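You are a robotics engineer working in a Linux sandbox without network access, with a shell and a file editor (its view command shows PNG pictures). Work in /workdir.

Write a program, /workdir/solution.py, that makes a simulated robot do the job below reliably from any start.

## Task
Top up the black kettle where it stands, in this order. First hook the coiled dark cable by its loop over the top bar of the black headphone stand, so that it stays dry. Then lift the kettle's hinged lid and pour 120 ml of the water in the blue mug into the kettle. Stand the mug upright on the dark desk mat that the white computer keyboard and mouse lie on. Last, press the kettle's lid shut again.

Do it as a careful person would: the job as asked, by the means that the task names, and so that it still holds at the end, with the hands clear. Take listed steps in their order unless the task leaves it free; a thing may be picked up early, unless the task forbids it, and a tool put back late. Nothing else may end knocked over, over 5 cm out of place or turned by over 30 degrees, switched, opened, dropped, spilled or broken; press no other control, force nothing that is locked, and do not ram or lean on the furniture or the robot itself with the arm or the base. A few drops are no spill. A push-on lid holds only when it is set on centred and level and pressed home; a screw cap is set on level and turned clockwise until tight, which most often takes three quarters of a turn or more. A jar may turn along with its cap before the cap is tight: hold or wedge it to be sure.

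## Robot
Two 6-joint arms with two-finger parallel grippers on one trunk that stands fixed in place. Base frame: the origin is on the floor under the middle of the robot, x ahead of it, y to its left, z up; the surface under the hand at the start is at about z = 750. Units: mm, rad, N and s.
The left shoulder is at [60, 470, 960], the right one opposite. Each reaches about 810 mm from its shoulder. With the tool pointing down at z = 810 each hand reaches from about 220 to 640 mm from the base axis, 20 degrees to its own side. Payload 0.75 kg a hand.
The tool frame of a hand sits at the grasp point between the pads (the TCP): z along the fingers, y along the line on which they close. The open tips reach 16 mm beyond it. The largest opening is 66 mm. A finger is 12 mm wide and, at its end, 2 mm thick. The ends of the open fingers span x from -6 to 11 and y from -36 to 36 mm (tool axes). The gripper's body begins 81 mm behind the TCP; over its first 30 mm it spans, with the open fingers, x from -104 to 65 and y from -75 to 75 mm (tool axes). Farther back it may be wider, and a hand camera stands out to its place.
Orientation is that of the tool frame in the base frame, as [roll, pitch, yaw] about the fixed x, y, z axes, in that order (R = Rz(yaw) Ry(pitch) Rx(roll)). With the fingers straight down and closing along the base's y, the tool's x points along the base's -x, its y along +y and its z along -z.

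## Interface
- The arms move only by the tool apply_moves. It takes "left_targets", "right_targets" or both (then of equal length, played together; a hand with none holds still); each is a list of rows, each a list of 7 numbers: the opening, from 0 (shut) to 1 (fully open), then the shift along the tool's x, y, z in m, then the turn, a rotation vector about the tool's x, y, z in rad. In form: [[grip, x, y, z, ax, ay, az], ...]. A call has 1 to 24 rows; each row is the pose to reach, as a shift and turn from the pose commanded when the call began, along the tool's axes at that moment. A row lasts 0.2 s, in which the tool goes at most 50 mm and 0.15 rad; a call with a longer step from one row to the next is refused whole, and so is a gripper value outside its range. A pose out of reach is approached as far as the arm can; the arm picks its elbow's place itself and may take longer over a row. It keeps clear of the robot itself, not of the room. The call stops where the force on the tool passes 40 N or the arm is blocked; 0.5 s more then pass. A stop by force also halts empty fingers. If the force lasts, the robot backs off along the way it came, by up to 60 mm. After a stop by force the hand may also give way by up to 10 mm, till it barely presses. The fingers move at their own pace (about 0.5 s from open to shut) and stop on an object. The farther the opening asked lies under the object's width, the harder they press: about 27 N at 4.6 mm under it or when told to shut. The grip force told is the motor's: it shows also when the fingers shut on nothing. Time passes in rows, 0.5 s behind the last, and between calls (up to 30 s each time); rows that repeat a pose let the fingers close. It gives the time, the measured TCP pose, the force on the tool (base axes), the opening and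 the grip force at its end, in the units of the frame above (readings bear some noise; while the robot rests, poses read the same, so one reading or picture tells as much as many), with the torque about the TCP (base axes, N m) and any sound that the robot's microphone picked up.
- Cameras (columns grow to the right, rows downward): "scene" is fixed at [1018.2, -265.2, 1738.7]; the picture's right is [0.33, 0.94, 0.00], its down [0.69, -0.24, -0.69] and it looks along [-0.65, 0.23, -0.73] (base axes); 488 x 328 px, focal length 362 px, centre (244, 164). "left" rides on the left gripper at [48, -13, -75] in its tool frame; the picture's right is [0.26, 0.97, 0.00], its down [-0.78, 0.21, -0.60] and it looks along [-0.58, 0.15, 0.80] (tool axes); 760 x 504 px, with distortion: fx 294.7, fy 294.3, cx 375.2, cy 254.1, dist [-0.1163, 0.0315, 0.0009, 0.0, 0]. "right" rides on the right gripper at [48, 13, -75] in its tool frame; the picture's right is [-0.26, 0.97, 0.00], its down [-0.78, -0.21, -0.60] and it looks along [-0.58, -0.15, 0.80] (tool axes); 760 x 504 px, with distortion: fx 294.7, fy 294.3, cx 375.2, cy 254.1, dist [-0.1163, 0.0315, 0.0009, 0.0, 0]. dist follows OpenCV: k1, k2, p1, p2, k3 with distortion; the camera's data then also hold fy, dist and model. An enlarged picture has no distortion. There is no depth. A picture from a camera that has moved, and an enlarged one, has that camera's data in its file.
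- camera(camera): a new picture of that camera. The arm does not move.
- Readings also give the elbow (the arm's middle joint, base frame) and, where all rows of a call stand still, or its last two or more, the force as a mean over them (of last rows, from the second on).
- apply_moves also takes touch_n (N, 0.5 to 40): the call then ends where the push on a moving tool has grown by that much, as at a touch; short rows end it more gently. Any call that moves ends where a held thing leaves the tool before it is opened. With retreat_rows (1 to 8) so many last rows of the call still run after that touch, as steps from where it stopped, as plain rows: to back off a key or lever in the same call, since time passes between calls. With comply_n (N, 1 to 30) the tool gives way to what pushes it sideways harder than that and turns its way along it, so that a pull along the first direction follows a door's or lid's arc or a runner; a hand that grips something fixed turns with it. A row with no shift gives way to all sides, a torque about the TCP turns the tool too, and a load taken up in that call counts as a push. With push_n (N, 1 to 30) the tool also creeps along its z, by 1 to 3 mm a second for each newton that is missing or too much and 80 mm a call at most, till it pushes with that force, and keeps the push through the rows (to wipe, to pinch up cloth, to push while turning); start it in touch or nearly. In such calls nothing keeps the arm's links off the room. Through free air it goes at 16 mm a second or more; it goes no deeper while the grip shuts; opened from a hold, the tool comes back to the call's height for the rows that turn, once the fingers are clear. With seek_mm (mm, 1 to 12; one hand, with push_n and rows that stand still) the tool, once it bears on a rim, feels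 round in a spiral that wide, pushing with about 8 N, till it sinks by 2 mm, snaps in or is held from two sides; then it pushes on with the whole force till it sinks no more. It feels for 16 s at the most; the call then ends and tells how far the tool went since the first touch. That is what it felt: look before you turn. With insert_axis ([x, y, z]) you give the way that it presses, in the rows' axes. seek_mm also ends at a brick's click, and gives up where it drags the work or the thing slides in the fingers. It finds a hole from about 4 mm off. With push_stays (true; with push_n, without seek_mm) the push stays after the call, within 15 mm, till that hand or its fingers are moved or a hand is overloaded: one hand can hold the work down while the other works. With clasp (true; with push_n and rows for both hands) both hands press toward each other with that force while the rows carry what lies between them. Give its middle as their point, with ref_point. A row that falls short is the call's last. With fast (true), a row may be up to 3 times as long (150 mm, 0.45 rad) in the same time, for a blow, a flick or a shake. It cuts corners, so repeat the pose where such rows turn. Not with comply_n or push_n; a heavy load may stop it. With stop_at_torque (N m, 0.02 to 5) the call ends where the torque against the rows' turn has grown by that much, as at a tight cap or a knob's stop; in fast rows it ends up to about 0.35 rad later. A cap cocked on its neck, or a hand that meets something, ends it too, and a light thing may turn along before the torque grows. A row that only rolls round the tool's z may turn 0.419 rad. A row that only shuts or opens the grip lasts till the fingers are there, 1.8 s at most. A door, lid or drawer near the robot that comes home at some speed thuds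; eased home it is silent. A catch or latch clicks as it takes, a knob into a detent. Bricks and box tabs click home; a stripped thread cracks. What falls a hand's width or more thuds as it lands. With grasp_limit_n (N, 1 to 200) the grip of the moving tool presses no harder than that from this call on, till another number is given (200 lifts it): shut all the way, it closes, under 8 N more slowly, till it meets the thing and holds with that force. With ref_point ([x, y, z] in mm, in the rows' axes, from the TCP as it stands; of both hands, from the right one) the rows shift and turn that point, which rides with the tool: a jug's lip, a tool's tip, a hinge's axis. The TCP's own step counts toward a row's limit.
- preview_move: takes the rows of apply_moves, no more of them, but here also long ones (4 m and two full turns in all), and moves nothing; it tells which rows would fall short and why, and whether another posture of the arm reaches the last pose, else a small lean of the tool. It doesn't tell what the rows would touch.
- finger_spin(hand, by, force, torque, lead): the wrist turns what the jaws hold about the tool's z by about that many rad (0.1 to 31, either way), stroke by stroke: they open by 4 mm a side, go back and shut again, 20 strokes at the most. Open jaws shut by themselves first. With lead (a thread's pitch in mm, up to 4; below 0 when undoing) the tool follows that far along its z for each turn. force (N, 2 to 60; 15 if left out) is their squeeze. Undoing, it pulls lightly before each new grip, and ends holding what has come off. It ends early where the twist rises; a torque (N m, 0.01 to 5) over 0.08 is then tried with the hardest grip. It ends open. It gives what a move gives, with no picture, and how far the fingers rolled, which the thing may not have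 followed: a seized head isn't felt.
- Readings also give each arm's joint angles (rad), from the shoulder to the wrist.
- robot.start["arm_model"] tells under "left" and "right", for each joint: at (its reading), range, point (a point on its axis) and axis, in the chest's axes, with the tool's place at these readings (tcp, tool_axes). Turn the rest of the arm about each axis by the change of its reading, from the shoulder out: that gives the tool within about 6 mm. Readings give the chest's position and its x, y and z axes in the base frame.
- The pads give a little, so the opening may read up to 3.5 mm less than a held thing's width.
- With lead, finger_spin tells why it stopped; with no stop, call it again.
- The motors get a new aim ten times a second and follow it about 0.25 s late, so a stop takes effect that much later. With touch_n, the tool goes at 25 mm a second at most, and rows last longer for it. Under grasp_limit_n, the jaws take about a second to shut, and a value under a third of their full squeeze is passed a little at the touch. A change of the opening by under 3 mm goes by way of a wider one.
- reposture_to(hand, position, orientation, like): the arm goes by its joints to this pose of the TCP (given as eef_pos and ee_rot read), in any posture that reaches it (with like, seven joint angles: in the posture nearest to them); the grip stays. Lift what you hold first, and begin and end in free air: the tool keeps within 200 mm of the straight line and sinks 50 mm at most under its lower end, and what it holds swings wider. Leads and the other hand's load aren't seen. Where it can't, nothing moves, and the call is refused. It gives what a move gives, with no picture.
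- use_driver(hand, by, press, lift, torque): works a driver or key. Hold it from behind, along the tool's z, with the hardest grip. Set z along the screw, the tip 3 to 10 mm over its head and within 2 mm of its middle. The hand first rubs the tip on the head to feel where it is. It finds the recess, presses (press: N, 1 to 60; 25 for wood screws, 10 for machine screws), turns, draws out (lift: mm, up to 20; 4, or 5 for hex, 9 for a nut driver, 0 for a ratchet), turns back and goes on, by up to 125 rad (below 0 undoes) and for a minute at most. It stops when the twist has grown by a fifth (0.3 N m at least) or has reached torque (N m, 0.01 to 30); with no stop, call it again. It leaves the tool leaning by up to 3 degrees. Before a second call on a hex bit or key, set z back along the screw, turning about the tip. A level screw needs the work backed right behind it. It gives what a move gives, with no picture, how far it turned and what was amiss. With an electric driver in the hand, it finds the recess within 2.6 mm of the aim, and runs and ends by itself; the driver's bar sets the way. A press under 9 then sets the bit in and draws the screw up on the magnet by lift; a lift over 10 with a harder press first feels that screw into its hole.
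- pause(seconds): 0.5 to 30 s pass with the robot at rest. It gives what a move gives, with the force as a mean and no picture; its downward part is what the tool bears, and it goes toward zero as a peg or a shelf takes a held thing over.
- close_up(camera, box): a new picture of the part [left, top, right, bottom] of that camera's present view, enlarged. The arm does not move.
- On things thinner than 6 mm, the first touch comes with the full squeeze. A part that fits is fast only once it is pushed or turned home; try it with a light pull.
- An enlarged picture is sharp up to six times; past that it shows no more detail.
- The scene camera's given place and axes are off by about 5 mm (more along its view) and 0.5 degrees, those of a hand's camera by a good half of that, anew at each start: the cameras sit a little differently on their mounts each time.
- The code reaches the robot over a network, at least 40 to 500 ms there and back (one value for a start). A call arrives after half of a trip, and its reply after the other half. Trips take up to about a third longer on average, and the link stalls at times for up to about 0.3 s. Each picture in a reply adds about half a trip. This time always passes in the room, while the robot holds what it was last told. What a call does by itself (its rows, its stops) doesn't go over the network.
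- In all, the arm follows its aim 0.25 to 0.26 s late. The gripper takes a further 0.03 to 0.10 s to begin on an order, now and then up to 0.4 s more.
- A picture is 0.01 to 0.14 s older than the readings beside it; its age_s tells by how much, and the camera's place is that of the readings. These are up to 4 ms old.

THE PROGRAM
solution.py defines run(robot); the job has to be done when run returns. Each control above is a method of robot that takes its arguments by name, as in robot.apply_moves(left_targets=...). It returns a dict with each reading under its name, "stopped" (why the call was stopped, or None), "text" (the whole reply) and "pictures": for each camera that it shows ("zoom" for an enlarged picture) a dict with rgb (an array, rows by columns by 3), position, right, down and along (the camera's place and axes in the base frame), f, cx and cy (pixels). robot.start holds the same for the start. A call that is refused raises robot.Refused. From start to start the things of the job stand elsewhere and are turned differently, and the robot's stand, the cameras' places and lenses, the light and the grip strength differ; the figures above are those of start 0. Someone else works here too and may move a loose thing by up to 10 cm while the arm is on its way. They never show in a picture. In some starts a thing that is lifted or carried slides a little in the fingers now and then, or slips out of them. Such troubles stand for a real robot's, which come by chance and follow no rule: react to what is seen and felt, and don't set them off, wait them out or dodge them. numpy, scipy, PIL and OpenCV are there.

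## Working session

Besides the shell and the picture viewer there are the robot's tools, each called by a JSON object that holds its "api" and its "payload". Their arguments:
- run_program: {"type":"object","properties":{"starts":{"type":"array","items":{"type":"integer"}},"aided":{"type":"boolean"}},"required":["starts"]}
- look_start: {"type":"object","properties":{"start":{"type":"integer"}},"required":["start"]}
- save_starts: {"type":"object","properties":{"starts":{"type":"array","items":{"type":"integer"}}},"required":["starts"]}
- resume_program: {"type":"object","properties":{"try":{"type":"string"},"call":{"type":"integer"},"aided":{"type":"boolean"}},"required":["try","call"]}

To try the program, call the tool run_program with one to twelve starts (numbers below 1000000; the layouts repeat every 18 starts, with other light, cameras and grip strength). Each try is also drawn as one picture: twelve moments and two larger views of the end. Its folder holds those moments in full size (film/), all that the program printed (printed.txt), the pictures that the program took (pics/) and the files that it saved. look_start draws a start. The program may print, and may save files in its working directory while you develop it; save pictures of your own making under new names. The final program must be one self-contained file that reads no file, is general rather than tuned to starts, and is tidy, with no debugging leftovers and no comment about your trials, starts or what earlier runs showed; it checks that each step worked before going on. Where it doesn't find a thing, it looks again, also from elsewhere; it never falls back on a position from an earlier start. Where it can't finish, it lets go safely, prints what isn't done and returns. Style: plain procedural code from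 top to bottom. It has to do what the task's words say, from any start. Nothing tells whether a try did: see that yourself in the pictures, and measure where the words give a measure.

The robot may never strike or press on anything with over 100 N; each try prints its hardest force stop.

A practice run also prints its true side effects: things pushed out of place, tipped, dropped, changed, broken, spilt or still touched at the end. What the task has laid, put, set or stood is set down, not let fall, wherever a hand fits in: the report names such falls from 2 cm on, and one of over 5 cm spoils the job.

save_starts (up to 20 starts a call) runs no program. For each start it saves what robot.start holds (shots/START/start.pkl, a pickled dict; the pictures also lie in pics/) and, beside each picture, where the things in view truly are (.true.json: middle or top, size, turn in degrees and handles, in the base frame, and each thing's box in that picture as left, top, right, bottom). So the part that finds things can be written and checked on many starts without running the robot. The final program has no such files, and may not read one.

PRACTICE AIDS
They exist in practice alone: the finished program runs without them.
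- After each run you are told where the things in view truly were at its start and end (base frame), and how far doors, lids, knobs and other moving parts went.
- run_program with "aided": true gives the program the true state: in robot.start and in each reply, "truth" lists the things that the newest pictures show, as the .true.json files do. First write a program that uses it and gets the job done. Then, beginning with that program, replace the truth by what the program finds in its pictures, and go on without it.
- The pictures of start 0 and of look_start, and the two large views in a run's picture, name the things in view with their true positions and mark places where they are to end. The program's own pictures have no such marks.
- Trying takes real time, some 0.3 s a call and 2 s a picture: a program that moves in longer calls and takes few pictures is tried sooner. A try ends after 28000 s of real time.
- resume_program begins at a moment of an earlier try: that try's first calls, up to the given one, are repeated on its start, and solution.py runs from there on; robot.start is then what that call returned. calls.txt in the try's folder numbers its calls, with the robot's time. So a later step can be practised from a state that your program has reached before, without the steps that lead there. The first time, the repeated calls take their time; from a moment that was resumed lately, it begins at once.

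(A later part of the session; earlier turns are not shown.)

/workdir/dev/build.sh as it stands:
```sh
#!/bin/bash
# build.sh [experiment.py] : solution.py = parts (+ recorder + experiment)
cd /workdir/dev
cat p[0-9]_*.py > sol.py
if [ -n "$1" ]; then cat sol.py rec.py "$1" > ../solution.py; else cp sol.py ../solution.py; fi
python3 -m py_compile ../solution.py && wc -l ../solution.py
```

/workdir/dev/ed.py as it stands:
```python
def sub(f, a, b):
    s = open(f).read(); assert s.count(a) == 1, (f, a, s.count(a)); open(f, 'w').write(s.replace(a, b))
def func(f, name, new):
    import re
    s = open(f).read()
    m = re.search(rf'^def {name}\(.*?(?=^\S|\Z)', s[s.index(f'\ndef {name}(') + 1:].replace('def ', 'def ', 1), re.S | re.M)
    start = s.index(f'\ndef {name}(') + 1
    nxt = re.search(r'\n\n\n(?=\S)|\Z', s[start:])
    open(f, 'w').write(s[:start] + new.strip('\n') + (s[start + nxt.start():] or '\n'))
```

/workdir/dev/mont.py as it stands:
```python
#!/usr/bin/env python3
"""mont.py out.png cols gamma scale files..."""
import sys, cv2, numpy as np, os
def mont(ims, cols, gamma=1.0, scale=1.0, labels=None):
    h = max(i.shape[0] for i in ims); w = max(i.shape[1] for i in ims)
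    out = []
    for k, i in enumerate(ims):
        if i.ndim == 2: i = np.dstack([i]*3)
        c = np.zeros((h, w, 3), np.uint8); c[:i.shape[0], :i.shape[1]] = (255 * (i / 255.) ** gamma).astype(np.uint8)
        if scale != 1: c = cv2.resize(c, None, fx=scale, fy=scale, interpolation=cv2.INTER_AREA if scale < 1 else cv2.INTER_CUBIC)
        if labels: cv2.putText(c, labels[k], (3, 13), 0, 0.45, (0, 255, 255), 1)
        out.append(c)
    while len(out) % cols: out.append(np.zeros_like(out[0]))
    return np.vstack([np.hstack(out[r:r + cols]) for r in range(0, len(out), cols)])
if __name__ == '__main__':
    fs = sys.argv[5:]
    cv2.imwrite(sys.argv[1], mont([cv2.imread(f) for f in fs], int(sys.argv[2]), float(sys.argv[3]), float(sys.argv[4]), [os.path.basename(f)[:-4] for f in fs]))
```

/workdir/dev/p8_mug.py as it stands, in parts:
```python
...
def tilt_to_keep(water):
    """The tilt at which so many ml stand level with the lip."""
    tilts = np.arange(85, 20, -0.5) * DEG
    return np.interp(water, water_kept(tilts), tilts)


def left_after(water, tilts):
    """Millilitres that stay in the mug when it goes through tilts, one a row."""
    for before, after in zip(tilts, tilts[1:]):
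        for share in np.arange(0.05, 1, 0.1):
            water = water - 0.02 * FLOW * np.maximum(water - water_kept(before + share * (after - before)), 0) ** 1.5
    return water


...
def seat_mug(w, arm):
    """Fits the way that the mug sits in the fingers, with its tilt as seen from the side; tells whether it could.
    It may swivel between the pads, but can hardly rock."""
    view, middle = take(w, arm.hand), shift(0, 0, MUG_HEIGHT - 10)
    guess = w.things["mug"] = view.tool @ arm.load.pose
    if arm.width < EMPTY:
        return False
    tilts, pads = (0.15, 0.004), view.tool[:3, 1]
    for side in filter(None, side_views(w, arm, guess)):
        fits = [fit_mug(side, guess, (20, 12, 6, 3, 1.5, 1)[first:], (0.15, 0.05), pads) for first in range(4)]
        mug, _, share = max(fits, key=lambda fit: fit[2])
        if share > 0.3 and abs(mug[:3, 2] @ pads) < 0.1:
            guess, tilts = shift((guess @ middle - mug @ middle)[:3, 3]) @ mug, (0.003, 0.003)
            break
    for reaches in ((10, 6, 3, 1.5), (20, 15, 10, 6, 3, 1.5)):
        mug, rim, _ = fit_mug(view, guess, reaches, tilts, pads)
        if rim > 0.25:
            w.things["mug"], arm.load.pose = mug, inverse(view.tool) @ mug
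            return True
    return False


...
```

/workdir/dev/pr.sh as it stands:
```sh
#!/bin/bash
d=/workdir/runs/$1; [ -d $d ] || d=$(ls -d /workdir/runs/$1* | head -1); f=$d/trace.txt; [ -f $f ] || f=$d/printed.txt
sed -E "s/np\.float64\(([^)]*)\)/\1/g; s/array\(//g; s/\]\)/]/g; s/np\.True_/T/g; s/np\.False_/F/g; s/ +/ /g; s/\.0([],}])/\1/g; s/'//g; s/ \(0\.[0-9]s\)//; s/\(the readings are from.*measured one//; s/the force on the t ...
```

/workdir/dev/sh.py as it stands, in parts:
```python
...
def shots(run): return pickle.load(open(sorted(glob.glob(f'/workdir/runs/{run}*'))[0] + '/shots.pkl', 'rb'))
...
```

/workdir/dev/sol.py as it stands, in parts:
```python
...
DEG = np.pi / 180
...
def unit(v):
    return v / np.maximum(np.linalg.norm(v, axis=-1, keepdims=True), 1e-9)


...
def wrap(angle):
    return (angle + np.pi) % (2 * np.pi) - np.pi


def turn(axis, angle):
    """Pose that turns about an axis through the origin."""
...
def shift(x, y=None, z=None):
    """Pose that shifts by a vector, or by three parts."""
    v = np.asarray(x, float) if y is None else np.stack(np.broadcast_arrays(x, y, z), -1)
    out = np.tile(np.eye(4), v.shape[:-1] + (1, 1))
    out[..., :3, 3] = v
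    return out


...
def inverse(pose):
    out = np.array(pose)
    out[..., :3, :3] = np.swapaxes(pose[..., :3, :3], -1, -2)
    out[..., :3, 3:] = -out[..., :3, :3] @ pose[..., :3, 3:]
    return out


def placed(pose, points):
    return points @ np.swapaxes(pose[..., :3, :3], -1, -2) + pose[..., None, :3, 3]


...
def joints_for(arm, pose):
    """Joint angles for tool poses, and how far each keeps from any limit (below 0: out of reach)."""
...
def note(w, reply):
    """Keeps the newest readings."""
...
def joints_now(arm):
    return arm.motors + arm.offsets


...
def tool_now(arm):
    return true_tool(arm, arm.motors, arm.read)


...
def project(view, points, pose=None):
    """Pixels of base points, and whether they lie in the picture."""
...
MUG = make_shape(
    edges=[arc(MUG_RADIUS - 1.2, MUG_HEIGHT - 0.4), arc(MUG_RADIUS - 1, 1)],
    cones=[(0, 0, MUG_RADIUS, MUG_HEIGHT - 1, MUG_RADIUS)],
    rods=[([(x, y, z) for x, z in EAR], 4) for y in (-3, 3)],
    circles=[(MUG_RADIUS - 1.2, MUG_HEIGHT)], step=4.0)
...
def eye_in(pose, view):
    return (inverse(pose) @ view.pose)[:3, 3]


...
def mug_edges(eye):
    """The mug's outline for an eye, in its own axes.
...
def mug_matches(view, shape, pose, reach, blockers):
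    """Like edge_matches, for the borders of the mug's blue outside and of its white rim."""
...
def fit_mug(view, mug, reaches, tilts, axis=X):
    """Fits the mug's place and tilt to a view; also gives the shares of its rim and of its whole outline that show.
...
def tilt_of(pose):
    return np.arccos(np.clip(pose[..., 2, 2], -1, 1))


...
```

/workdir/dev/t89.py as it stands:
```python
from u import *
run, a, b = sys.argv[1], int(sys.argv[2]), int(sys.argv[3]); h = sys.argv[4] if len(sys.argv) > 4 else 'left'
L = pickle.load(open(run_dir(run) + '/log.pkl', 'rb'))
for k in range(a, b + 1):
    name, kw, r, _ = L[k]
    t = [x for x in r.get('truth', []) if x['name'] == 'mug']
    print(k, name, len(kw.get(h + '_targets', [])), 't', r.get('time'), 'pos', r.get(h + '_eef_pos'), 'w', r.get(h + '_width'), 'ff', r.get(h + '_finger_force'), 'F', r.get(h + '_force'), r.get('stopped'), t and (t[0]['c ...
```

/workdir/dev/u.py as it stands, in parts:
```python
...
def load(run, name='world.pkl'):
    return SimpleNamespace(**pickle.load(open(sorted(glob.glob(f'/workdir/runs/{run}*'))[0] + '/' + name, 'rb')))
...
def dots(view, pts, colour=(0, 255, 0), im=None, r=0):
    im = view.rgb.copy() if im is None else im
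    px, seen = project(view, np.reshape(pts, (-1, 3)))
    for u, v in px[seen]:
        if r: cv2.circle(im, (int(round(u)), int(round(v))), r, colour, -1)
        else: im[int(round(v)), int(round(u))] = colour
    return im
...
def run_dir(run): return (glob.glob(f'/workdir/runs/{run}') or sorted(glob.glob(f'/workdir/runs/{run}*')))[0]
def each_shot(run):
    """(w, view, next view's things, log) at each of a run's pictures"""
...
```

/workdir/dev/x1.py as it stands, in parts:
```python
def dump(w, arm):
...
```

```bash
cd /workdir/dev; python3 t89.py 040_start144 116 141 right | cut -c1-220; cat t99.py; python3 t99.py 2>&1 | tail -40
```

```text
116 apply_moves 7 t 339.9 pos [319.5, 50.7, 826.3] w 44.3 ff 0.0 F [2.5, 5.1, 5.8] None ([275.0, 71.0, 797.0], 0)
117 apply_moves 3 t 341.4 pos [319.5, 50.6, 826.0] w 7.7 ff 22.9 F [-1.4, -4.7, 6.0] None ([276.0, 73.0, 798.0], 0)
118 apply_moves 8 t 343.8 pos [315.7, 48.9, 831.6] w 6.3 ff 22.9 F [3.4, 10.1, -12.2] None ([275.0, 74.0, 799.0], 6)
119 camera 0 t None pos None w None ff None F None None ([276.0, 74.0, 799.0], 6)
120 close_up 0 t None pos None w None ff None F None None ([276.0, 74.0, 799.0], 6)
121 apply_moves 8 t 347.2 pos [316.3, 49.2, 874.9] w 0.0 ff 18.0 F [1.9, 7.1, -6.3] None ([287.0, 63.0, 797.0], 0)
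122 camera 0 t None pos None w None ff None F None None ([287.0, 63.0, 797.0], 0)
123 apply_moves 3 t 349.5 pos [316.6, 49.4, 876.2] w 44.3 ff 0.1 F [-1.5, -4.5, 0.1] None ([287.0, 63.0, 797.0], 0)
124 apply_moves 14 t 353.1 pos [317.0, 50.6, 947.1] w 44.3 ff 0.0 F [-1.8, -2.4, -9.4] None ([287.0, 63.0, 797.0], 0)
125 camera 0 t None pos None w None ff None F None None ([287.0, 63.0, 797.0], 0)
126 close_up 0 t None pos None w None ff None F None None ([287.0, 63.0, 797.0], 0)
127 apply_moves 5 t 356.2 pos [320.3, 34.2, 926.5] w 44.3 ff 0.1 F [3.0, 5.5, 5.5] None ([287.0, 63.0, 797.0], 0)
128 camera 0 t None pos None w None ff None F None None ([287.0, 63.0, 797.0], 0)
129 apply_moves 10 t 359.5 pos [320.7, 33.8, 873.5] w 44.3 ff 0.0 F [2.3, 4.9, 5.9] None ([287.0, 63.0, 797.0], 0)
130 camera 0 t None pos None w None ff None F None None ([287.0, 63.0, 797.0], 0)
131 apply_moves 8 t 362.4 pos [319.9, 33.3, 828.1] w 44.3 ff 0.1 F [0.9, 5.6, 5.1] None ([287.0, 63.0, 797.0], 0)
132 apply_moves 3 t 363.9 pos [320.2, 33.6, 828.2] w 7.5 ff 23.0 F [3.3, 15.2, 8.8] None ([288.0, 65.0, 798.0], 0)
133 apply_moves 8 t 366.3 pos [317.7, 30.6, 831.4] w 6.6 ff 22.9 F [2.5, 6.7, -14.0] None ([289.0, 62.0, 799.0], 3)
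134 camera 0 t None pos None w None ff None F None None ([289.0, 62.0, 799.0], 3)
135 close_up 0 t None pos None w None ff None F None None ([289.0, 62.0, 799.0], 3)
136 apply_moves 8 t 369.7 pos [317.4, 30.6, 863.6] w 6.6 ff 22.9 F [1.4, 6.5, -13.4] None ([288.0, 62.0, 832.0], 1)
137 camera 0 t None pos None w None ff None F None None ([288.0, 62.0, 832.0], 1)
138 close_up 0 t None pos None w None ff None F None None ([288.0, 62.0, 832.0], 1)
139 apply_moves 20 t 380.7 pos [263.4, 17.1, 1078.8] w 0.0 ff 17.7 F [2.9, 14.5, 8.2] stopped in row 20 (right hand): the held thing left the tool; the commanded pose is now the measured one ([273.0, -60.0, 778.0], 89)
140 reposture_to 0 t 381.7 pos [263.3, 16.7, 1078.8] w 0.0 ff 17.7 F [-0.1, -3.9, -8.7] None ([273.0, -60.0, 778.0], 89)
141 camera 0 t None pos None w None ff None F None None ([273.0, -60.0, 778.0], 89)
from u import *
def rows_of(kw): return kw.get('left_targets') or kw.get('right_targets')
tot = {}
for d in sorted(glob.glob('/workdir/runs/02[3-9]*') + glob.glob('/workdir/runs/03*')):
    if not os.path.exists(d + '/log.pkl'): continue
    L = pickle.load(open(d + '/log.pkl', 'rb'))
    for h in ('left', 'right'):
        held = None; prev = None
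        for i, (name, kw, r, pics) in enumerate(L):
            wd = r.get(h + '_width')
            if wd is None: continue
            p = np.array(r[h + '_eef_pos']); rows = kw.get(h + '_targets')
            if held is None and rows and rows[-1][0] == 0 and 2.5 < wd < 18 and prev is not None and prev[1] > 20:
                held = dict(i=i, t=r['time'], p=p, way=0, F=r[h + '_finger_force'], kind='mug' if p[2] > 800 else 'cable', w=wd, moving=0)
            elif held:
                held['way'] += np.linalg.norm(p - prev[0]); held['moving'] += 0.2 * len(rows or [])
                if rows and rows[-1][0] > 0:
                    tot.setdefault(held['kind'], []).append((d, 0, held['way'])); held = None
                elif wd < 2.5:
                    R = np.array(rows) if rows else None
                    step = np.linalg.norm(np.diff(np.vstack([np.zeros(3), R[:, 1:4]]), axis=0), axis=1).max() * 1000 if rows else 0
                    print(os.path.basename(d), held['kind'], f"call {i} F{held['F']:.0f} w{held['w']} before {prev[1]} dt {r['time'] - held['t']:.0f} way {held['way']:.0f} rise {p[2] - held['p'][2]:.0f} step {step:.0f} rows {len(rows or [])}", (r['stopped'] or '')[:18])
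                    tot.setdefault(held['kind'], []).append((d, 1, held['way'])); held = None
            prev = p, wd
for k, v in tot.items(): print(k, len(v), sum(x[1] for x in v), 'way', sum(x[2] for x in v))
023_start11 cable call 47 F27 w12.6 before 12.6 dt 3 way 62 rise 62 step 12 rows 10 stopped in row 10 
025_start25 mug call 318 F33 w7.2 before 6.5 dt 10 way 160 rise 96 step 15 rows 15 stopped in row 13 
026_start18 mug call 125 F33 w6.9 before 5.7 dt 12 way 153 rise 132 step 19 rows 19 stopped in row 12 
026_start23 cable call 50 F27 w11.9 before 11.9 dt 2 way 63 rise 63 step 12 rows 10 stopped in row 10 
031_start6 mug call 132 F20 w7.2 before 6.0 dt 6 way 50 rise 50 step 6 rows 11 stopped in row 10 
031_start6 mug call 152 F19 w7.2 before 7.1 dt 16 way 279 rise 209 step 14 rows 18 
031_start6 cable call 49 F20 w12.1 before 12.1 dt 3 way 69 rise 69 step 15 rows 10 
031_start8 mug call 105 F33 w7.4 before 5.4 dt 5 way 51 rise 51 step 7 rows 8 
034_start6 mug call 109 F13 w7.5 before 7.0 dt 7 way 55 rise 55 step 7 rows 9 stopped in row 9 (
034_start9 mug call 97 F16 w8.3 before 6.9 dt 8 way 57 rise 56 step 7 rows 9 stopped in row 9 (
035_start25 mug call 166 F13 w5.4 before 5.4 dt 7 way 58 rise 57 step 7 rows 8 stopped in row 8 (
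035_start6 mug call 246 F20 w5.6 before 5.6 dt 10 way 133 rise 133 step 11 rows 19 stopped in row 11 
035_start8 mug call 61 F34 w6.2 before 6.4 dt 9 way 123 rise 123 step 10 rows 20 stopped in row 13 
035_start9 mug call 193 F14 w6.8 before 5.7 dt 6 way 58 rise 58 step 8 rows 8 stopped in row 8 (
035_start9 mug call 264 F30 w5.4 before 5.4 dt 6 way 57 rise 57 step 7 rows 9 
037_start73 mug call 100 F25 w7.5 before 7.2 dt 27 way 172 rise 103 step 9 rows 18 stopped in row 14 
cable 72 3 way 41542.61036427061
mug 235 13 way 126387.28279467855
```

```bash
cd /workdir/dev; ./pr.sh 040_start104 | sed -n '/\[104\] pourings/,/\[117\]/p' | cut -c1-170; cat sh.py; python3 sh.py 040_start104 106 107 108 113 114 115
```

```text
 [104] pourings 400 left -> (-0.46 [136.  71.6 80. ])
 [108] fit_mug -> (scene 2177 40.2 [0.14 0.54])
 [108] fit_mug -> (scene 2177 40.2 [0.16 0.54])
 [108] fit_mug -> (scene 2177 40.2 [0.16 0.54])
 [108] fit_mug -> (scene 2177 40.1 [0.17 0.54])
 [108] fit_mug -> (left 295 40.2 [0.47 0.27])
 [108] seat_mug left -> (True 40.2 [8. 34. -13.] [0.36 0.03 -0.93] w 5.3 bend 58 F 26 {[444 33 1010] 68 t37})
 [109] fit_kettle -> (True 0.69 [395.4  29.5 -174.5 ] 79.7 {[340 28 1006] now: 81.9})
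 [109] over_kettle left -> True (4.5s)
 [109] sweep_to_keep 180.1 120.1 0.7330382858376184 -> 64.0
 [110] glide 5 left -> ([1.16 -1.79 -7.36] F [21.8 -17.7 -1] w 5.2)
 [112] pourings 400 left -> (-0.59 [136.  73.3 80. ])
 [115] fit_mug -> (scene 2155 40.9 [0.12 0.49])
 [115] fit_mug -> (scene 2155 40.9 [0.12 0.48])
 [115] fit_mug -> (scene 2155 40.8 [0.14 0.49])
 [115] fit_mug -> (scene 2155 41.4 [0.12 0.43])
 [115] fit_mug -> (left 295 40.9 [0.47 0.27])
 [115] seat_mug left -> (True 40.9 [10. 33. -15.] [0.34 -0.01 -0.94] w 5 bend 60 F 26 {[444 34 1012] 70 t36})
 [116] fit_kettle -> (True 0.68 [395.6 29.4 -174.3] 79.6 {[340 28 1006] now: 81.9})
 [116] over_kettle left -> True (1.1s)
 [116] sweep_to_keep 127.7 60.1 0.7330382858376184 -> 76.5
 [117] glide 5 left -> ([0.42 -0.26 -2.49] F [15.5 -11.6 -0.5] w 5.0)
#!/usr/bin/env python3
"""sh.py run call... : the program's views with the things drawn in"""
from u import *
def shots(run): return pickle.load(open(sorted(glob.glob(f'/workdir/runs/{run}*'))[0] + '/shots.pkl', 'rb'))
def drawn(v, later=None, gamma=0.6):
    src = later or v
    parts = []
    held = [l[0] for l in src.loads.values() if l]
    for n, p in src.things.items():
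        if n not in held: parts.append((SHAPES[n], p))
    if 'kettle' in src.things: parts.append((LID, lid_pose(src.things['kettle'], src.lid)))
    if v.camera != 'scene' and src.loads[v.camera]: parts.append((SHAPES[src.loads[v.camera][0]], v.tool @ src.loads[v.camera][1]))
    im = (255 * (v.rgb / 255.) ** gamma).astype(np.uint8)
    for shape, pose in parts:
        for u_, v_ in visible_outline(v, shape, pose)[1]: im[int(round(v_)), int(round(u_))] = (0, 255, 0)
    return im
if __name__ == '__main__':
    S = shots(sys.argv[1]); calls = list(map(int, sys.argv[2:]))
    ims = [drawn(v, S[min(k + 1, len(S) - 1)] if os.environ.get('LATER') else None) for k, v in enumerate(S) if v.call in calls]
    n = len(ims)
    show(ims, 2 if n <= 4 else 3, 1.0, 1.0 if n <= 4 else 0.72, labels=[str(v.call) for v in S if v.call in calls])
```

```bash
cd /workdir/dev; cat > t107.py <<'E'
from u import *
run = '040_start104'
for w, v, nxt, L in each_shot(run):
    if v.call == 114: hand, hw = v, w.arms['left'].load.pose.copy()
    if v.call == 115:
        arm = w.arms['left']; guess = hand.tool @ hw; pads = hand.tool[:3, 1]
        print('guess tilt', tilt_of(guess) / DEG, hw[:3, 2], 'pads', pads, 'tool z', hand.tool[:3, 2])
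        ims = []
        for tl in ((0.15, 0.05), (0.15, 0.15), (0.3, 0.3)):
            for first in range(4):
                m, rim, share = fit_mug(v, guess, (20, 12, 6, 3, 1.5, 1)[first:], tl, pads)
                print(tl, first, round(tilt_of(m) / DEG, 1), (inverse(hand.tool) @ m)[:3, 2], rim, share)
        m = fit_mug(v, guess, (6, 3, 1.5, 1), (0.15, 0.05), pads)[0]
        im = (255 * (v.rgb / 255.) ** 0.6).astype(np.uint8); im2 = im.copy()
        p, px, n, s = mug_matches(v, MUG, m, 1.5, ())
        dots(v, placed(m, mug_edges(eye_in(m, v))[0]), (0, 255, 0), im)
        for u_, v_ in px: im[int(round(v_)), int(round(u_))] = (255, 0, 0)
        im3 = (255 * (hand.rgb / 255.) ** 0.6).astype(np.uint8)
        dots(hand, placed(hand.tool @ nxt.loads['left'][1], mug_edges(eye_in(hand.tool @ nxt.loads['left'][1], hand))[0]), (0, 255, 0), im3)
        print([x for x in L[115][2]['truth'] if x['name'] == 'mug'])
        print('eye in mug', eye_in(m, v))
        cv2.imwrite('/workdir/pics/m.png', np.hstack([cv2.resize(im, None, fx=504 / im.shape[0], fy=504 / im.shape[0]), im3])[..., ::-1])
        break
E
python3 t107.py
```

```text
guess tilt 42.4461169169796 [ 0.363  0.026 -0.931] pads [-0.625  0.432 -0.651] tool z [ 0.212 -0.708 -0.673]
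(0.15, 0.05) 0 40.9 [ 0.339 -0.005 -0.941] 0.125 0.48846153846153845
(0.15, 0.05) 1 40.9 [ 0.339 -0.005 -0.941] 0.11666666666666667 0.4807692307692308
(0.15, 0.05) 2 40.8 [ 0.34  -0.007 -0.94 ] 0.14166666666666666 0.48846153846153845
(0.15, 0.05) 3 41.4 [ 0.338  0.004 -0.941] 0.11666666666666667 0.4346153846153846
(0.15, 0.15) 0 35.4 [ 0.354 -0.1   -0.93 ] 0.2833333333333333 0.6307692307692307
(0.15, 0.15) 1 35.4 [ 0.354 -0.1   -0.93 ] 0.2916666666666667 0.6307692307692307
(0.15, 0.15) 2 35.4 [ 0.355 -0.099 -0.929] 0.2833333333333333 0.6307692307692307
(0.15, 0.15) 3 36.0 [ 0.345 -0.091 -0.934] 0.041666666666666664 0.5423076923076923
(0.3, 0.3) 0 35.0 [ 0.354 -0.107 -0.929] 0.2916666666666667 0.6384615384615384
(0.3, 0.3) 1 35.0 [ 0.354 -0.107 -0.929] 0.2833333333333333 0.6346153846153846
(0.3, 0.3) 2 35.1 [ 0.355 -0.105 -0.929] 0.2833333333333333 0.6269230769230769
(0.3, 0.3) 3 34.9 [ 0.347 -0.109 -0.931] 0.10833333333333334 0.573076923076923
[{'name': 'mug', 'centre': [444.0, 34.0, 1012.0], 'size': [116.0, 78.0, 95.0], 'yaw': 70.0, 'tilt': 36, 'foot_top_z': [936.0, 1087.0], 'handles': [[459.0, 85.0, 1002.0]]}]
eye in mug [-283.825 -844.096   58.974]
```

View /workdir/pics/m.png

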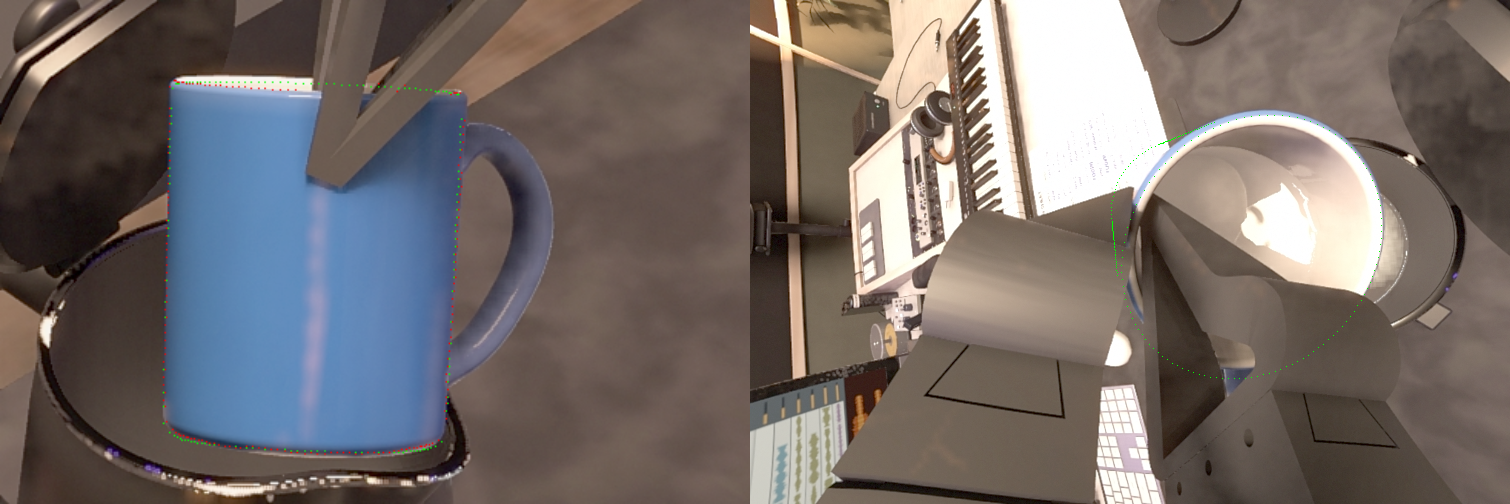

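```bash
cd /workdir/dev; cat > t108.py <<'E'
from u import *
rows = []
for d in sorted(glob.glob('/workdir/runs/03[789]_*') + glob.glob('/workdir/runs/040_*'))[int(sys.argv[1])::2]:
    hand = None
    for w, v, nxt, L in each_shot(os.path.basename(d)):
        held = [h for h, l in v.loads.items() if l and l[0] == 'mug']
        if not held: hand = None; continue
        h = held[0]
        if v.camera == h: hand, hw = v, v.loads[h][1]; continue
        if hand is None or v.f < 400: continue
        guess = hand.tool @ hw; pads = hand.tool[:3, 1]
        px, seen = project(v, (guess @ shift(MUG.middle))[:3, 3][None])
        if not seen[0] or np.abs(px[0] - np.array(v.rgb.shape[1::-1]) / 2).max() > 60 and v.f < 1500: continue
        if not np.allclose(v.things['mug'], guess, atol=1e-3): continue
        t = [x for x in L[v.call][2].get('truth', []) if x['name'] == 'mug']
        if not t: continue
        fits = []
        for tl in ((0.15, 0.05), (0.15, 0.15)):
            for first in range(4):
                m, rim, share = fit_mug(v, guess, (20, 12, 6, 3, 1.5, 1)[first:], tl, pads)
                fits.append((tilt_of(m) / DEG, m[:3, 2] @ pads, rim, share))
        rows.append((os.path.basename(d), v.call, v.camera, t[0]['tilt'], tilt_of(guess) / DEG, np.array(fits)))
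pickle.dump(rows, open(f'side{sys.argv[1]}.pkl', 'wb'))
E
export OMP_NUM_THREADS=1 OPENBLAS_NUM_THREADS=1; (python3 t108.py 0 > a.out 2>&1 &  python3 t108.py 1 > b.out 2>&1; wait); cat a.out b.out; cat > t109.py <<'E'
from u import *
rows = sorted(pickle.load(open('side0.pkl', 'rb')) + pickle.load(open('side1.pkl', 'rb')), key=lambda r: r[:2])
E = []
for run, call, cam, true, guess, f in rows:
    o = f[:4][f[:4, 3].argmax()]; n = f[f[:, 3].argmax()]; l = f[4:][f[4:, 3].argmax()]
    E.append((true, o[0] - true, n[0] - true, l[0] - true, o[3], n[3], l[3]))
    if max(abs(o[0] - true), abs(n[0] - true), abs(l[0] - true)) > 1.6 and n[3] > 0.25: print(run, call, cam, 'true', true, 'guess', round(guess, 1), 'old', o.round(2), 'loose', l.round(2))
E = np.array(E); ok = E[:, 5] > 0.3
for lo, hi in ((0, 15), (15, 33), (33, 60)):
    s = ok & (E[:, 0] >= lo) & (E[:, 0] < hi)
    print(lo, s.sum(), 'mean', E[s, 1:4].mean(0), 'rms', np.sqrt((E[s, 1:4] ** 2).mean(0)), 'max', np.abs(E[s, 1:4]).max(0))
print(len(E), ok.sum())
E
python3 t109.py
```

```text
037_start72 126 scene true 6 guess 1.8 old [ 4.38 -0.02  0.62  0.5 ] loose [ 4.62 -0.03  0.62  0.5 ]
038_start81 94 scene true 8 guess 0.9 old [5.48 0.03 0.02 0.39] loose [8.2  0.13 0.15 0.45]
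038_start81 97 scene true 5 guess 0.7 old [1.11 0.05 0.02 0.39] loose [5.7  0.13 0.1  0.44]
038_start83 99 scene true 3 guess 1.2 old [ 6.67 -0.03  0.08  0.37] loose [ 7.11 -0.06  0.08  0.4 ]
038_start83 121 scene true 42 guess 41.3 old [40.49 -0.02  0.26  0.56] loose [39.37 -0.04  0.19  0.57]
039_start100 114 right true 28 guess 25.3 old [26.3   0.    0.56  0.6 ] loose [26.48  0.    0.53  0.6 ]
040_start104 108 scene true 37 guess 42.0 old [40.22  0.03  0.14  0.54] loose [36.8  -0.03  0.27  0.62]
040_start104 115 scene true 36 guess 42.4 old [40.92 -0.    0.12  0.49] loose [35.38 -0.1   0.28  0.63]
040_start104 241 scene true 38 guess 41.7 old [39.88  0.03  0.18  0.55] loose [37.41 -0.01  0.28  0.6 ]
040_start104 283 scene true 36 guess 41.9 old [40.25  0.02  0.16  0.55] loose [36.44 -0.04  0.29  0.63]
0 248 mean [-0.159 -0.113 -0.089] rms [0.65  0.585 0.578] max [3.887 4.114 4.114]
15 49 mean [-0.22  -0.234 -0.24 ] rms [0.515 0.529 0.52 ] max [1.703 1.523 1.523]
33 106 mean [ 0.047 -0.185 -0.221] rms [0.848 0.459 0.478] max [4.918 2.627 2.627]
437 403
```

```bash
cd /workdir/dev; cat > x.py <<'E'
from ed import *
f = 'p8_mug.py'
sub(f, "[first:], (0.15, 0.05), pads)", "[first:], (0.15, 0.15), pads)")
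sub(f, "abs(mug[:3, 2] @ pads) < 0.1:", "abs(mug[:3, 2] @ pads) < 0.17:")
sub(f, "It may swivel between the pads, but can hardly rock.", "It may swivel between the pads and rock on them; the hand's own view shows only the swivel.")
E
python3 x.py; ./build.sh; cat > t110.py <<'E'
from u import *
import re
def sweeps(run):
    d = run_dir(run); L = pickle.load(open(d + '/log.pkl', 'rb')); S = pickle.load(open(d + '/shots.pkl', 'rb'))
    w = load(run, 'find_things.pkl')
    G = [(int(m.group(1)), float(m.group(2))) for m in re.finditer(r'\[(\d+)\] gauge -> ([\d.]+)', open(d + '/trace.txt').read())]
    for i, (name, kw, r, _) in enumerate(L):
        if name != 'pause' or L[i + 1][0] != 'apply_moves': continue
        kw = L[i + 1][1]; h = 'left' if 'left_targets' in kw else 'right'; arm = w.arms[h]
        for e in L[i - 1:i + 1]: note(w, e[2])
        rows = np.array(kw[h + '_targets']); q0 = joints_now(arm); t0 = tool_now(arm)
        tools = np.array([t0 @ shift(r_[1:4] * 1000) @ turn(unit(r_[4:]), np.linalg.norm(r_[4:])) for r_ in rows])
        after = [v for v in S if v.call > i and v.loads[h]]
        pre = after[0].loads[h][1]
        post = next((v.loads[h][1] for v in after if not np.allclose(v.loads[h][1], pre)), pre)
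        tp, tq = tilt_of(tools @ pre), tilt_of(tools @ post)
        k = tp.argmax(); m = tools[k] @ pre
        down = (inverse(m)[:3, :3] @ -Z); tl = inverse(pre)
        aside = wrap(np.arctan2(down[1], down[0]) - np.arctan2(tl[1, 3], tl[0, 3]) - np.pi) * np.sign(pre[1, 3])
        q, room = joints_for(arm, tools[k])
        g0 = [g for c, g in G if c < i][-1]; g1 = ([g for c, g in G if c > i] + [np.nan])[0]
        print(f"{os.path.basename(d)} {i} {h[0]} rows {len(rows)} dt {L[i + 1][2]['time'] - L[i][2]['time']:.1f} peak {tp.max() / DEG:.1f} post {tq.max() / DEG:.1f} aside {aside / DEG:.0f} room {room / DEG:.0f} dq", np.round((q - q0) / DEG).astype(int), f"water {g0:.0f} -> {g1:.0f} static {tilt_to_keep(g1) / DEG:.1f} model {left_after(g0, np.r_[tilt_of(t0 @ pre), tp]):.0f} {left_after(g0, np.r_[tilt_of(t0 @ post), tq]):.0f}")
for run in sys.argv[1:]: sweeps(run)
E
python3 t110.py 040_start104 037_start78 038_start86 040_start107 038_start81 038_start83 038_start84 039_start102 039_start100
```

```text
2052 ../solution.py
040_start104 111 l rows 11 dt 2.9 peak 64.3 post 62.8 aside -15 room 12 dq [  0  -3  12  35 -21 -40] water 180 -> 88 static 65.4 model 119 127
040_start104 118 l rows 16 dt 3.8 peak 78.8 post 74.9 aside -15 room 12 dq [  0  -5  21  89 -19 -97] water 180 -> 88 static 65.4 model 53 69
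040_start104 160 l rows 15 dt 3.6 peak 82.0 post 84.3 aside -13 room 22 dq [  0  -6  21  75 -11 -87] water 88 -> 79 static 67.0 model 47 40
040_start104 202 l rows 14 dt 3.5 peak 78.7 post 80.2 aside -13 room 20 dq [  0  -5  21  71 -14 -83] water 79 -> 78 static 67.4 model 55 50
040_start104 244 l rows 14 dt 3.3 peak 79.0 post 74.9 aside -26 room 15 dq [  0  -4  21  85 -16 -93] water 78 -> 75 static 67.9 model 54 65
040_start104 286 l rows 13 dt 3.2 peak 81.2 post 75.9 aside -15 room 15 dq [  0  -6  24  88 -19 -98] water 75 -> 74 static 68.1 model 53 66
040_start104 328 l rows 14 dt 3.4 peak 83.1 post 85.1 aside -13 room 22 dq [  0  -6  22  77 -11 -90] water 74 -> 72 static 68.5 model 48 42Traceback (most recent call last):
  File "/workdir/dev/t110.py", line 23, in <module>
    for run in sys.argv[1:]: sweeps(run)
                             ~~~~~~^^^^^
  File "/workdir/dev/t110.py", line 21, in sweeps
    g0 = [g for c, g in G if c < i][-1]; g1 = ([g for c, g in G if c > i] + [np.nan])[0]
         ~~~~~~~~~~~~~~~~~~~~~~~~~~^^^^
IndexError: list index out of range
```

```bash
cd /workdir/dev; python3 - <<'E'
from u import *
L = pickle.load(open(run_dir('040_start104') + '/log.pkl', 'rb'))
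for k in (160, 161):
    print(k, L[k][0]); print(L[k][2]['text'][:900])
print(np.array(L[161][1]['left_targets']).round(3))
w = load('040_start104', 'find_things.pkl'); a = w.arms['left']; print(a.low / DEG, a.high / DEG, a.offsets / DEG)
E
sed -i 's/gauge -> (\[\\d.\]+)/gauge.*?-> ([\\d.]+)/' t110.py; python3 t110.py 037_start78 038_start86 040_start107 038_start81 038_start83 038_start84 039_start102 039_start100 040_start106 038_start88
```

```text
160 pause
time: 399.5
left_eef_pos: [449.9, 23.0, 1060.8]
left_ee_rot: [-2.356, -0.501, -2.508]
left_force: [-6.5, 2.6, -4.1]
left_mean force: [-4.57, 2.89, -2.83]
left_wrist_torque: [-0.06, -0.18, 0.17]
left_width: 7.2
left_finger_force: 26.2
left_joint angles: [0.682, 0.38, 0.0, 1.297, 0.742, 0.852, 1.199]
left_elbow: [190.0, 365.5, 1214.2]
right_eef_pos: [175.6, -305.7, 1167.9]
right_ee_rot: [-3.121, 0.068, -2.199]
right_force: [0.1, 0.7, -0.4]
right_mean force: [-0.11, 0.09, 0.09]
right_wrist_torque: [-0.02, -0.04, -0.03]
right_width: 22.3
right_finger_force: 0.0
right_joint angles: [0.981, -0.494, 0.0, 1.672, -0.024, 1.895, 0.03]
right_elbow: [10.8, -544.1, 1253.6]
chest position: [-0.1, -0.1, 959.9]
chest axes: [[1.0, 0.0, -0.0001], [0.0, 1.0, 0.0], [0.0001, 0.0, 1.0]]
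161 apply_moves
time: 403.1
left_eef_pos: [450.4, 23.2, 1066.4]
left_ee_rot: [-2.353, -0.506, -2.513]
left_force: [-5.1, 3.0, -12.8]
left_wrist_torque: [-0.16, -0.04, 0.15]
left_width: 6.8
left_finger_force: 25.6
left_joint angles: [0.679, 0.38, 0.0, 1.281, 0.744, 0.864, 1.206]
left_elbow: [189.3, 363.4, 1214.9]
right_eef_pos: [175.7, -305.7, 1167.9]
right_ee_rot: [-3.121, 0.068, -2.199]
right_force: [0.7, 0.0, -1.0]
right_wrist_torque: [-0.02, 0.0, -0.01]
right_width: 22.3
right_finger_force: 0.1
right_joint angles: [0.981, -0.494, 0.0, 1.672, -0.024, 1.895, 0.03]
right_elbow: [10.8, -544.1, 1253.6]
left joints allow a turn about the tool's z of: [4.189, -1.745]
chest position: [-0.1, -0.1, 959.9]
chest axes: [[1.0, 0.0, 0.0], [0.0, 1.0, 0.0], [0.0, 0.0, 1.0]]
[[ 0.     0.006 -0.015  0.005  0.09   0.027  0.051]
 [ 0.     0.012 -0.024  0.001  0.148  0.045  0.083]
 [ 0.     0.018 -0.032 -0.005  0.207  0.057  0.113]
 [ 0.     0.023 -0.039 -0.009  0.306  0.083  0.164]
 [ 0.     0.026 -0.038 -0.017  0.406  0.107  0.212]
 [ 0.     0.029 -0.037 -0.025  0.506  0.136  0.262]
 [ 0.     0.03  -0.036 -0.033  0.61   0.155  0.31 ]
 [ 0.     0.03  -0.036 -0.033  0.61   0.155  0.31 ]
 [ 0.     0.026 -0.035 -0.022  0.545  0.147  0.279]
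 [ 0.     0.019 -0.034 -0.012  0.489  0.127  0.246]
 [ 0.     0.017 -0.035 -0.004  0.388  0.104  0.197]
 [ 0.     0.016 -0.034  0.003  0.284  0.084  0.15 ]
 [ 0.     0.011 -0.029  0.005  0.189  0.055  0.1  ]
 [ 0.     0.005 -0.02   0.001  0.097  0.025  0.049]
 [ 0.     0.012 -0.015 -0.019  0.033  0.004  0.016]]
[-175. -104.    2. -175. -105. -175.] [175.  70. 178. 175. 126. 175.] [ 0.93   0.2   -0.029 -0.505 -2.079 -0.801]
037_start78 115 l rows 11 dt 3.3 peak 64.3 post 62.2 aside -15 room 9 dq [  1  -4  12  36 -22 -43] water 181 -> 76 static 67.7 model 119 130
037_start78 126 l rows 16 dt 4.3 peak 78.2 post 79.2 aside -15 room 15 dq [ -1  -6  24  80 -20 -89] water 181 -> 76 static 67.7 model 55 52
037_start78 173 l rows 14 dt 4.0 peak 82.2 post 84.6 aside -18 room 21 dq [ -2  -7  24  78 -14 -88] water 76 -> 62 static 70.6 model 50 44
038_start86 126 l rows 11 dt 3.0 peak 64.7 post 64.8 aside -12 room 17 dq [  1  -3  11  37 -17 -44] water 180 -> 121 static 59.5 model 118 117
038_start86 241 l rows 15 dt 3.8 peak 78.1 post 79.4 aside -13 room 20 dq [  0  -5  21  69 -14 -80] water 121 -> 65 static 70.0 model 55 50
040_start107 145 r rows 11 dt 3.2 peak 62.8 post 61.9 aside -35 room 35 dq [  6   9   1 -31   8  22] water 182 -> 92 static 64.6 model 126 131
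040_start107 152 r rows 15 dt 4.0 peak 75.6 post 78.3 aside -35 room 32 dq [  9  10   6 -45  16  31] water 182 -> 92 static 64.6 model 66 55
040_start107 192 r rows 14 dt 3.7 peak 75.4 post 74.8 aside -35 room 32 dq [ 10   7   7 -45  10  30] water 92 -> 66 static 69.8 model 64 66
038_start81 112 l rows 11 dt 2.9 peak 64.5 post 59.1 aside -25 room 33 dq [  7  12  -3 -25  12  14] water 180 -> 67 static 69.6 model 118 145
038_start81 123 l rows 15 dt 3.7 peak 76.9 post 77.7 aside -23 room 30 dq [  9  13  -3 -34  19  13] water 180 -> 67 static 69.6 model 61 58
038_start83 117 l rows 11 dt 2.9 peak 66.1 post 65.4 aside -51 room 21 dq [  4   3   3 -46   1  37] water 180 -> 50 static 73.2 model 111 114
038_start83 124 l rows 15 dt 3.7 peak 77.5 post 78.8 aside -50 room 25 dq [  6   7   8 -68  10  54] water 180 -> 50 static 73.2 model 58 53
038_start84 111 l rows 11 dt 3.2 peak 64.6 post 64.4 aside -24 room 14 dq [  1  -5  12 -35 -20  39] water 181 -> 67 static 69.4 model 117 118
038_start84 118 l rows 15 dt 3.9 peak 73.5 post 74.3 aside -24 room 13 dq [  3  -5  23 -73 -20  80] water 181 -> 67 static 69.4 model 75 71
039_start102 116 l rows 11 dt 2.9 peak 64.1 post 63.9 aside -23 room 13 dq [  0  -3  11 -38 -16  46] water 181 -> 56 static 71.8 model 120 121
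039_start102 123 l rows 15 dt 3.7 peak 74.1 post 74.9 aside -24 room 16 dq [  1  -3  20 -73 -12  86] water 181 -> 56 static 71.8 model 72 69
039_start100 135 l rows 12 dt 3.0 peak 67.5 post 67.2 aside -24 room 10 dq [  1  -6  16  36 -26 -43] water 176 -> 61 static 70.8 model 103 104
039_start100 146 l rows 16 dt 3.8 peak 80.0 post 81.8 aside -24 room 10 dq [   1   -7   28   91  -27 -101] water 176 -> 61 static 70.8 model 49 43
040_start106 110 l rows 11 dt 2.9 peak 64.0 post 63.5 aside 0 room 13 dq [  1  -4  12  31 -22 -37] water 179 -> 64 static 70.2 model 121 123
040_start106 117 l rows 15 dt 3.8 peak 78.3 post 77.6 aside -0 room 11 dq [  0  -8  22  75 -22 -84] water 179 -> 64 static 70.2 model 56 58
038_start88 138 l rows 11 dt 2.7 peak 63.9 post 62.8 aside -0 room 16 dq [  1  -4  12  27 -21 -34] water 179 -> 62 static 70.6 model 121 126
038_start88 167 l rows 15 dt 3.5 peak 78.4 post 79.3 aside -0 room 13 dq [  1  -9  22  67 -23 -78] water 179 -> 62 static 70.6 model 56 52
```

```bash
cd /workdir; ls; ls dev | head -200 | tr '\n' ' '; wc -l dev/p[0-9]_*.py; cat dev/build.sh dev/go.sh dev/ed.py
```

```text
__pycache__
dev
pics
runs
shots
solution.py
start0
__pycache__ a.out b.out build.sh common.py dump.py e1.py e2.py e3.py e4.py e5.py e6.py e_now.py ed.py gauges.pkl go.sh inhand.py kin.py lay.py mont.py moved.py old3 old4 old5 old_p8.txt p1_arm.py p2_calib.py p3_things.py p4_plan.py p5_look.py p6_cable.py p7_lid.py p8_mug.py p9_run.py pr.sh probe10.py probe6.py probe7.py probe8.py probe9.py rec.py reg_003_start4.pkl reg_003_start7.pkl sh.py side0.pkl side1.pkl sol.py sol_old.py sv.py t1.py t10.py t100.py t101.py t102.py t103.py t104.py t105.py t106.py t107.py t108.py t109.py t11.py t110.py t12.py t13.py t14.py t15.py t16.py t17.py t18.py t19.py t2.py t20.py t21.py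 t22.py t23.py t24.py t25.py t26.py t27.py t28.py t29.py t3.py t30.py t31.py t32.py t33.py t34.py t35.py t36.py t37.py t38.py t39.py t4.py t40.py t41.py t42.py t43.py t44.py t45.py t46.py t47.py t48.py t49.py t5.py t50.py t51.py t52.py t53.py t6.py t60.py t61.py t62.py t63.py t64.py t65.py t66.py t67.py t68.py t69.py t7.py t70.py t71.py t72.py t73.py t74.py t75.py t76.py t77.py t78.py t8.py t80.py t81.py t82.py t83.py t84.py t85.py t86.py t87.py t88.py t89.py t9.py t90.py t91.py t92.py t93.py t94.py t94_0.npy t94_1.npy t94b.py t95.py t96.py t97.py t98.py t99.py tl.py u.py vis.py x.py x1.py x2.py   255 dev/p1_arm.py
  282 dev/p2_calib.py
  446 dev/p3_things.py
  213 dev/p4_plan.py
  150 dev/p5_look.py
  158 dev/p6_cable.py
  122 dev/p7_lid.py
  391 dev/p8_mug.py
   35 dev/p9_run.py
 2052 total
#!/bin/bash
# build.sh [experiment.py] : solution.py = parts (+ recorder + experiment)
cd /workdir/dev
cat p[0-9]_*.py > sol.py
if [ -n "$1" ]; then cat sol.py rec.py "$1" > ../solution.py; else cp sol.py ../solution.py; fi
python3 -m py_compile ../solution.py && wc -l ../solution.py
#!/bin/bash
# go.sh "steps" [resume pickle] [extra file]
cd /workdir/dev
( cat e6.py; echo "STEPS = '$1'.split()"; if [ -n "$2" ]; then echo "RESUME = '$(ls /workdir/runs/$2)'"; else echo "RESUME = None"; fi; [ -n "$3" ] && cat $3 ) > e_now.py
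./build.sh e_now.py
def sub(f, a, b):
    s = open(f).read(); assert s.count(a) == 1, (f, a, s.count(a)); open(f, 'w').write(s.replace(a, b))
def func(f, name, new):
    import re
    s = open(f).read()
    m = re.search(rf'^def {name}\(.*?(?=^\S|\Z)', s[s.index(f'\ndef {name}(') + 1:].replace('def ', 'def ', 1), re.S | re.M)
    start = s.index(f'\ndef {name}(') + 1
    nxt = re.search(r'\n\n\n(?=\S)|\Z', s[start:])
    open(f, 'w').write(s[:start] + new.strip('\n') + (s[start + nxt.start():] or '\n'))
```

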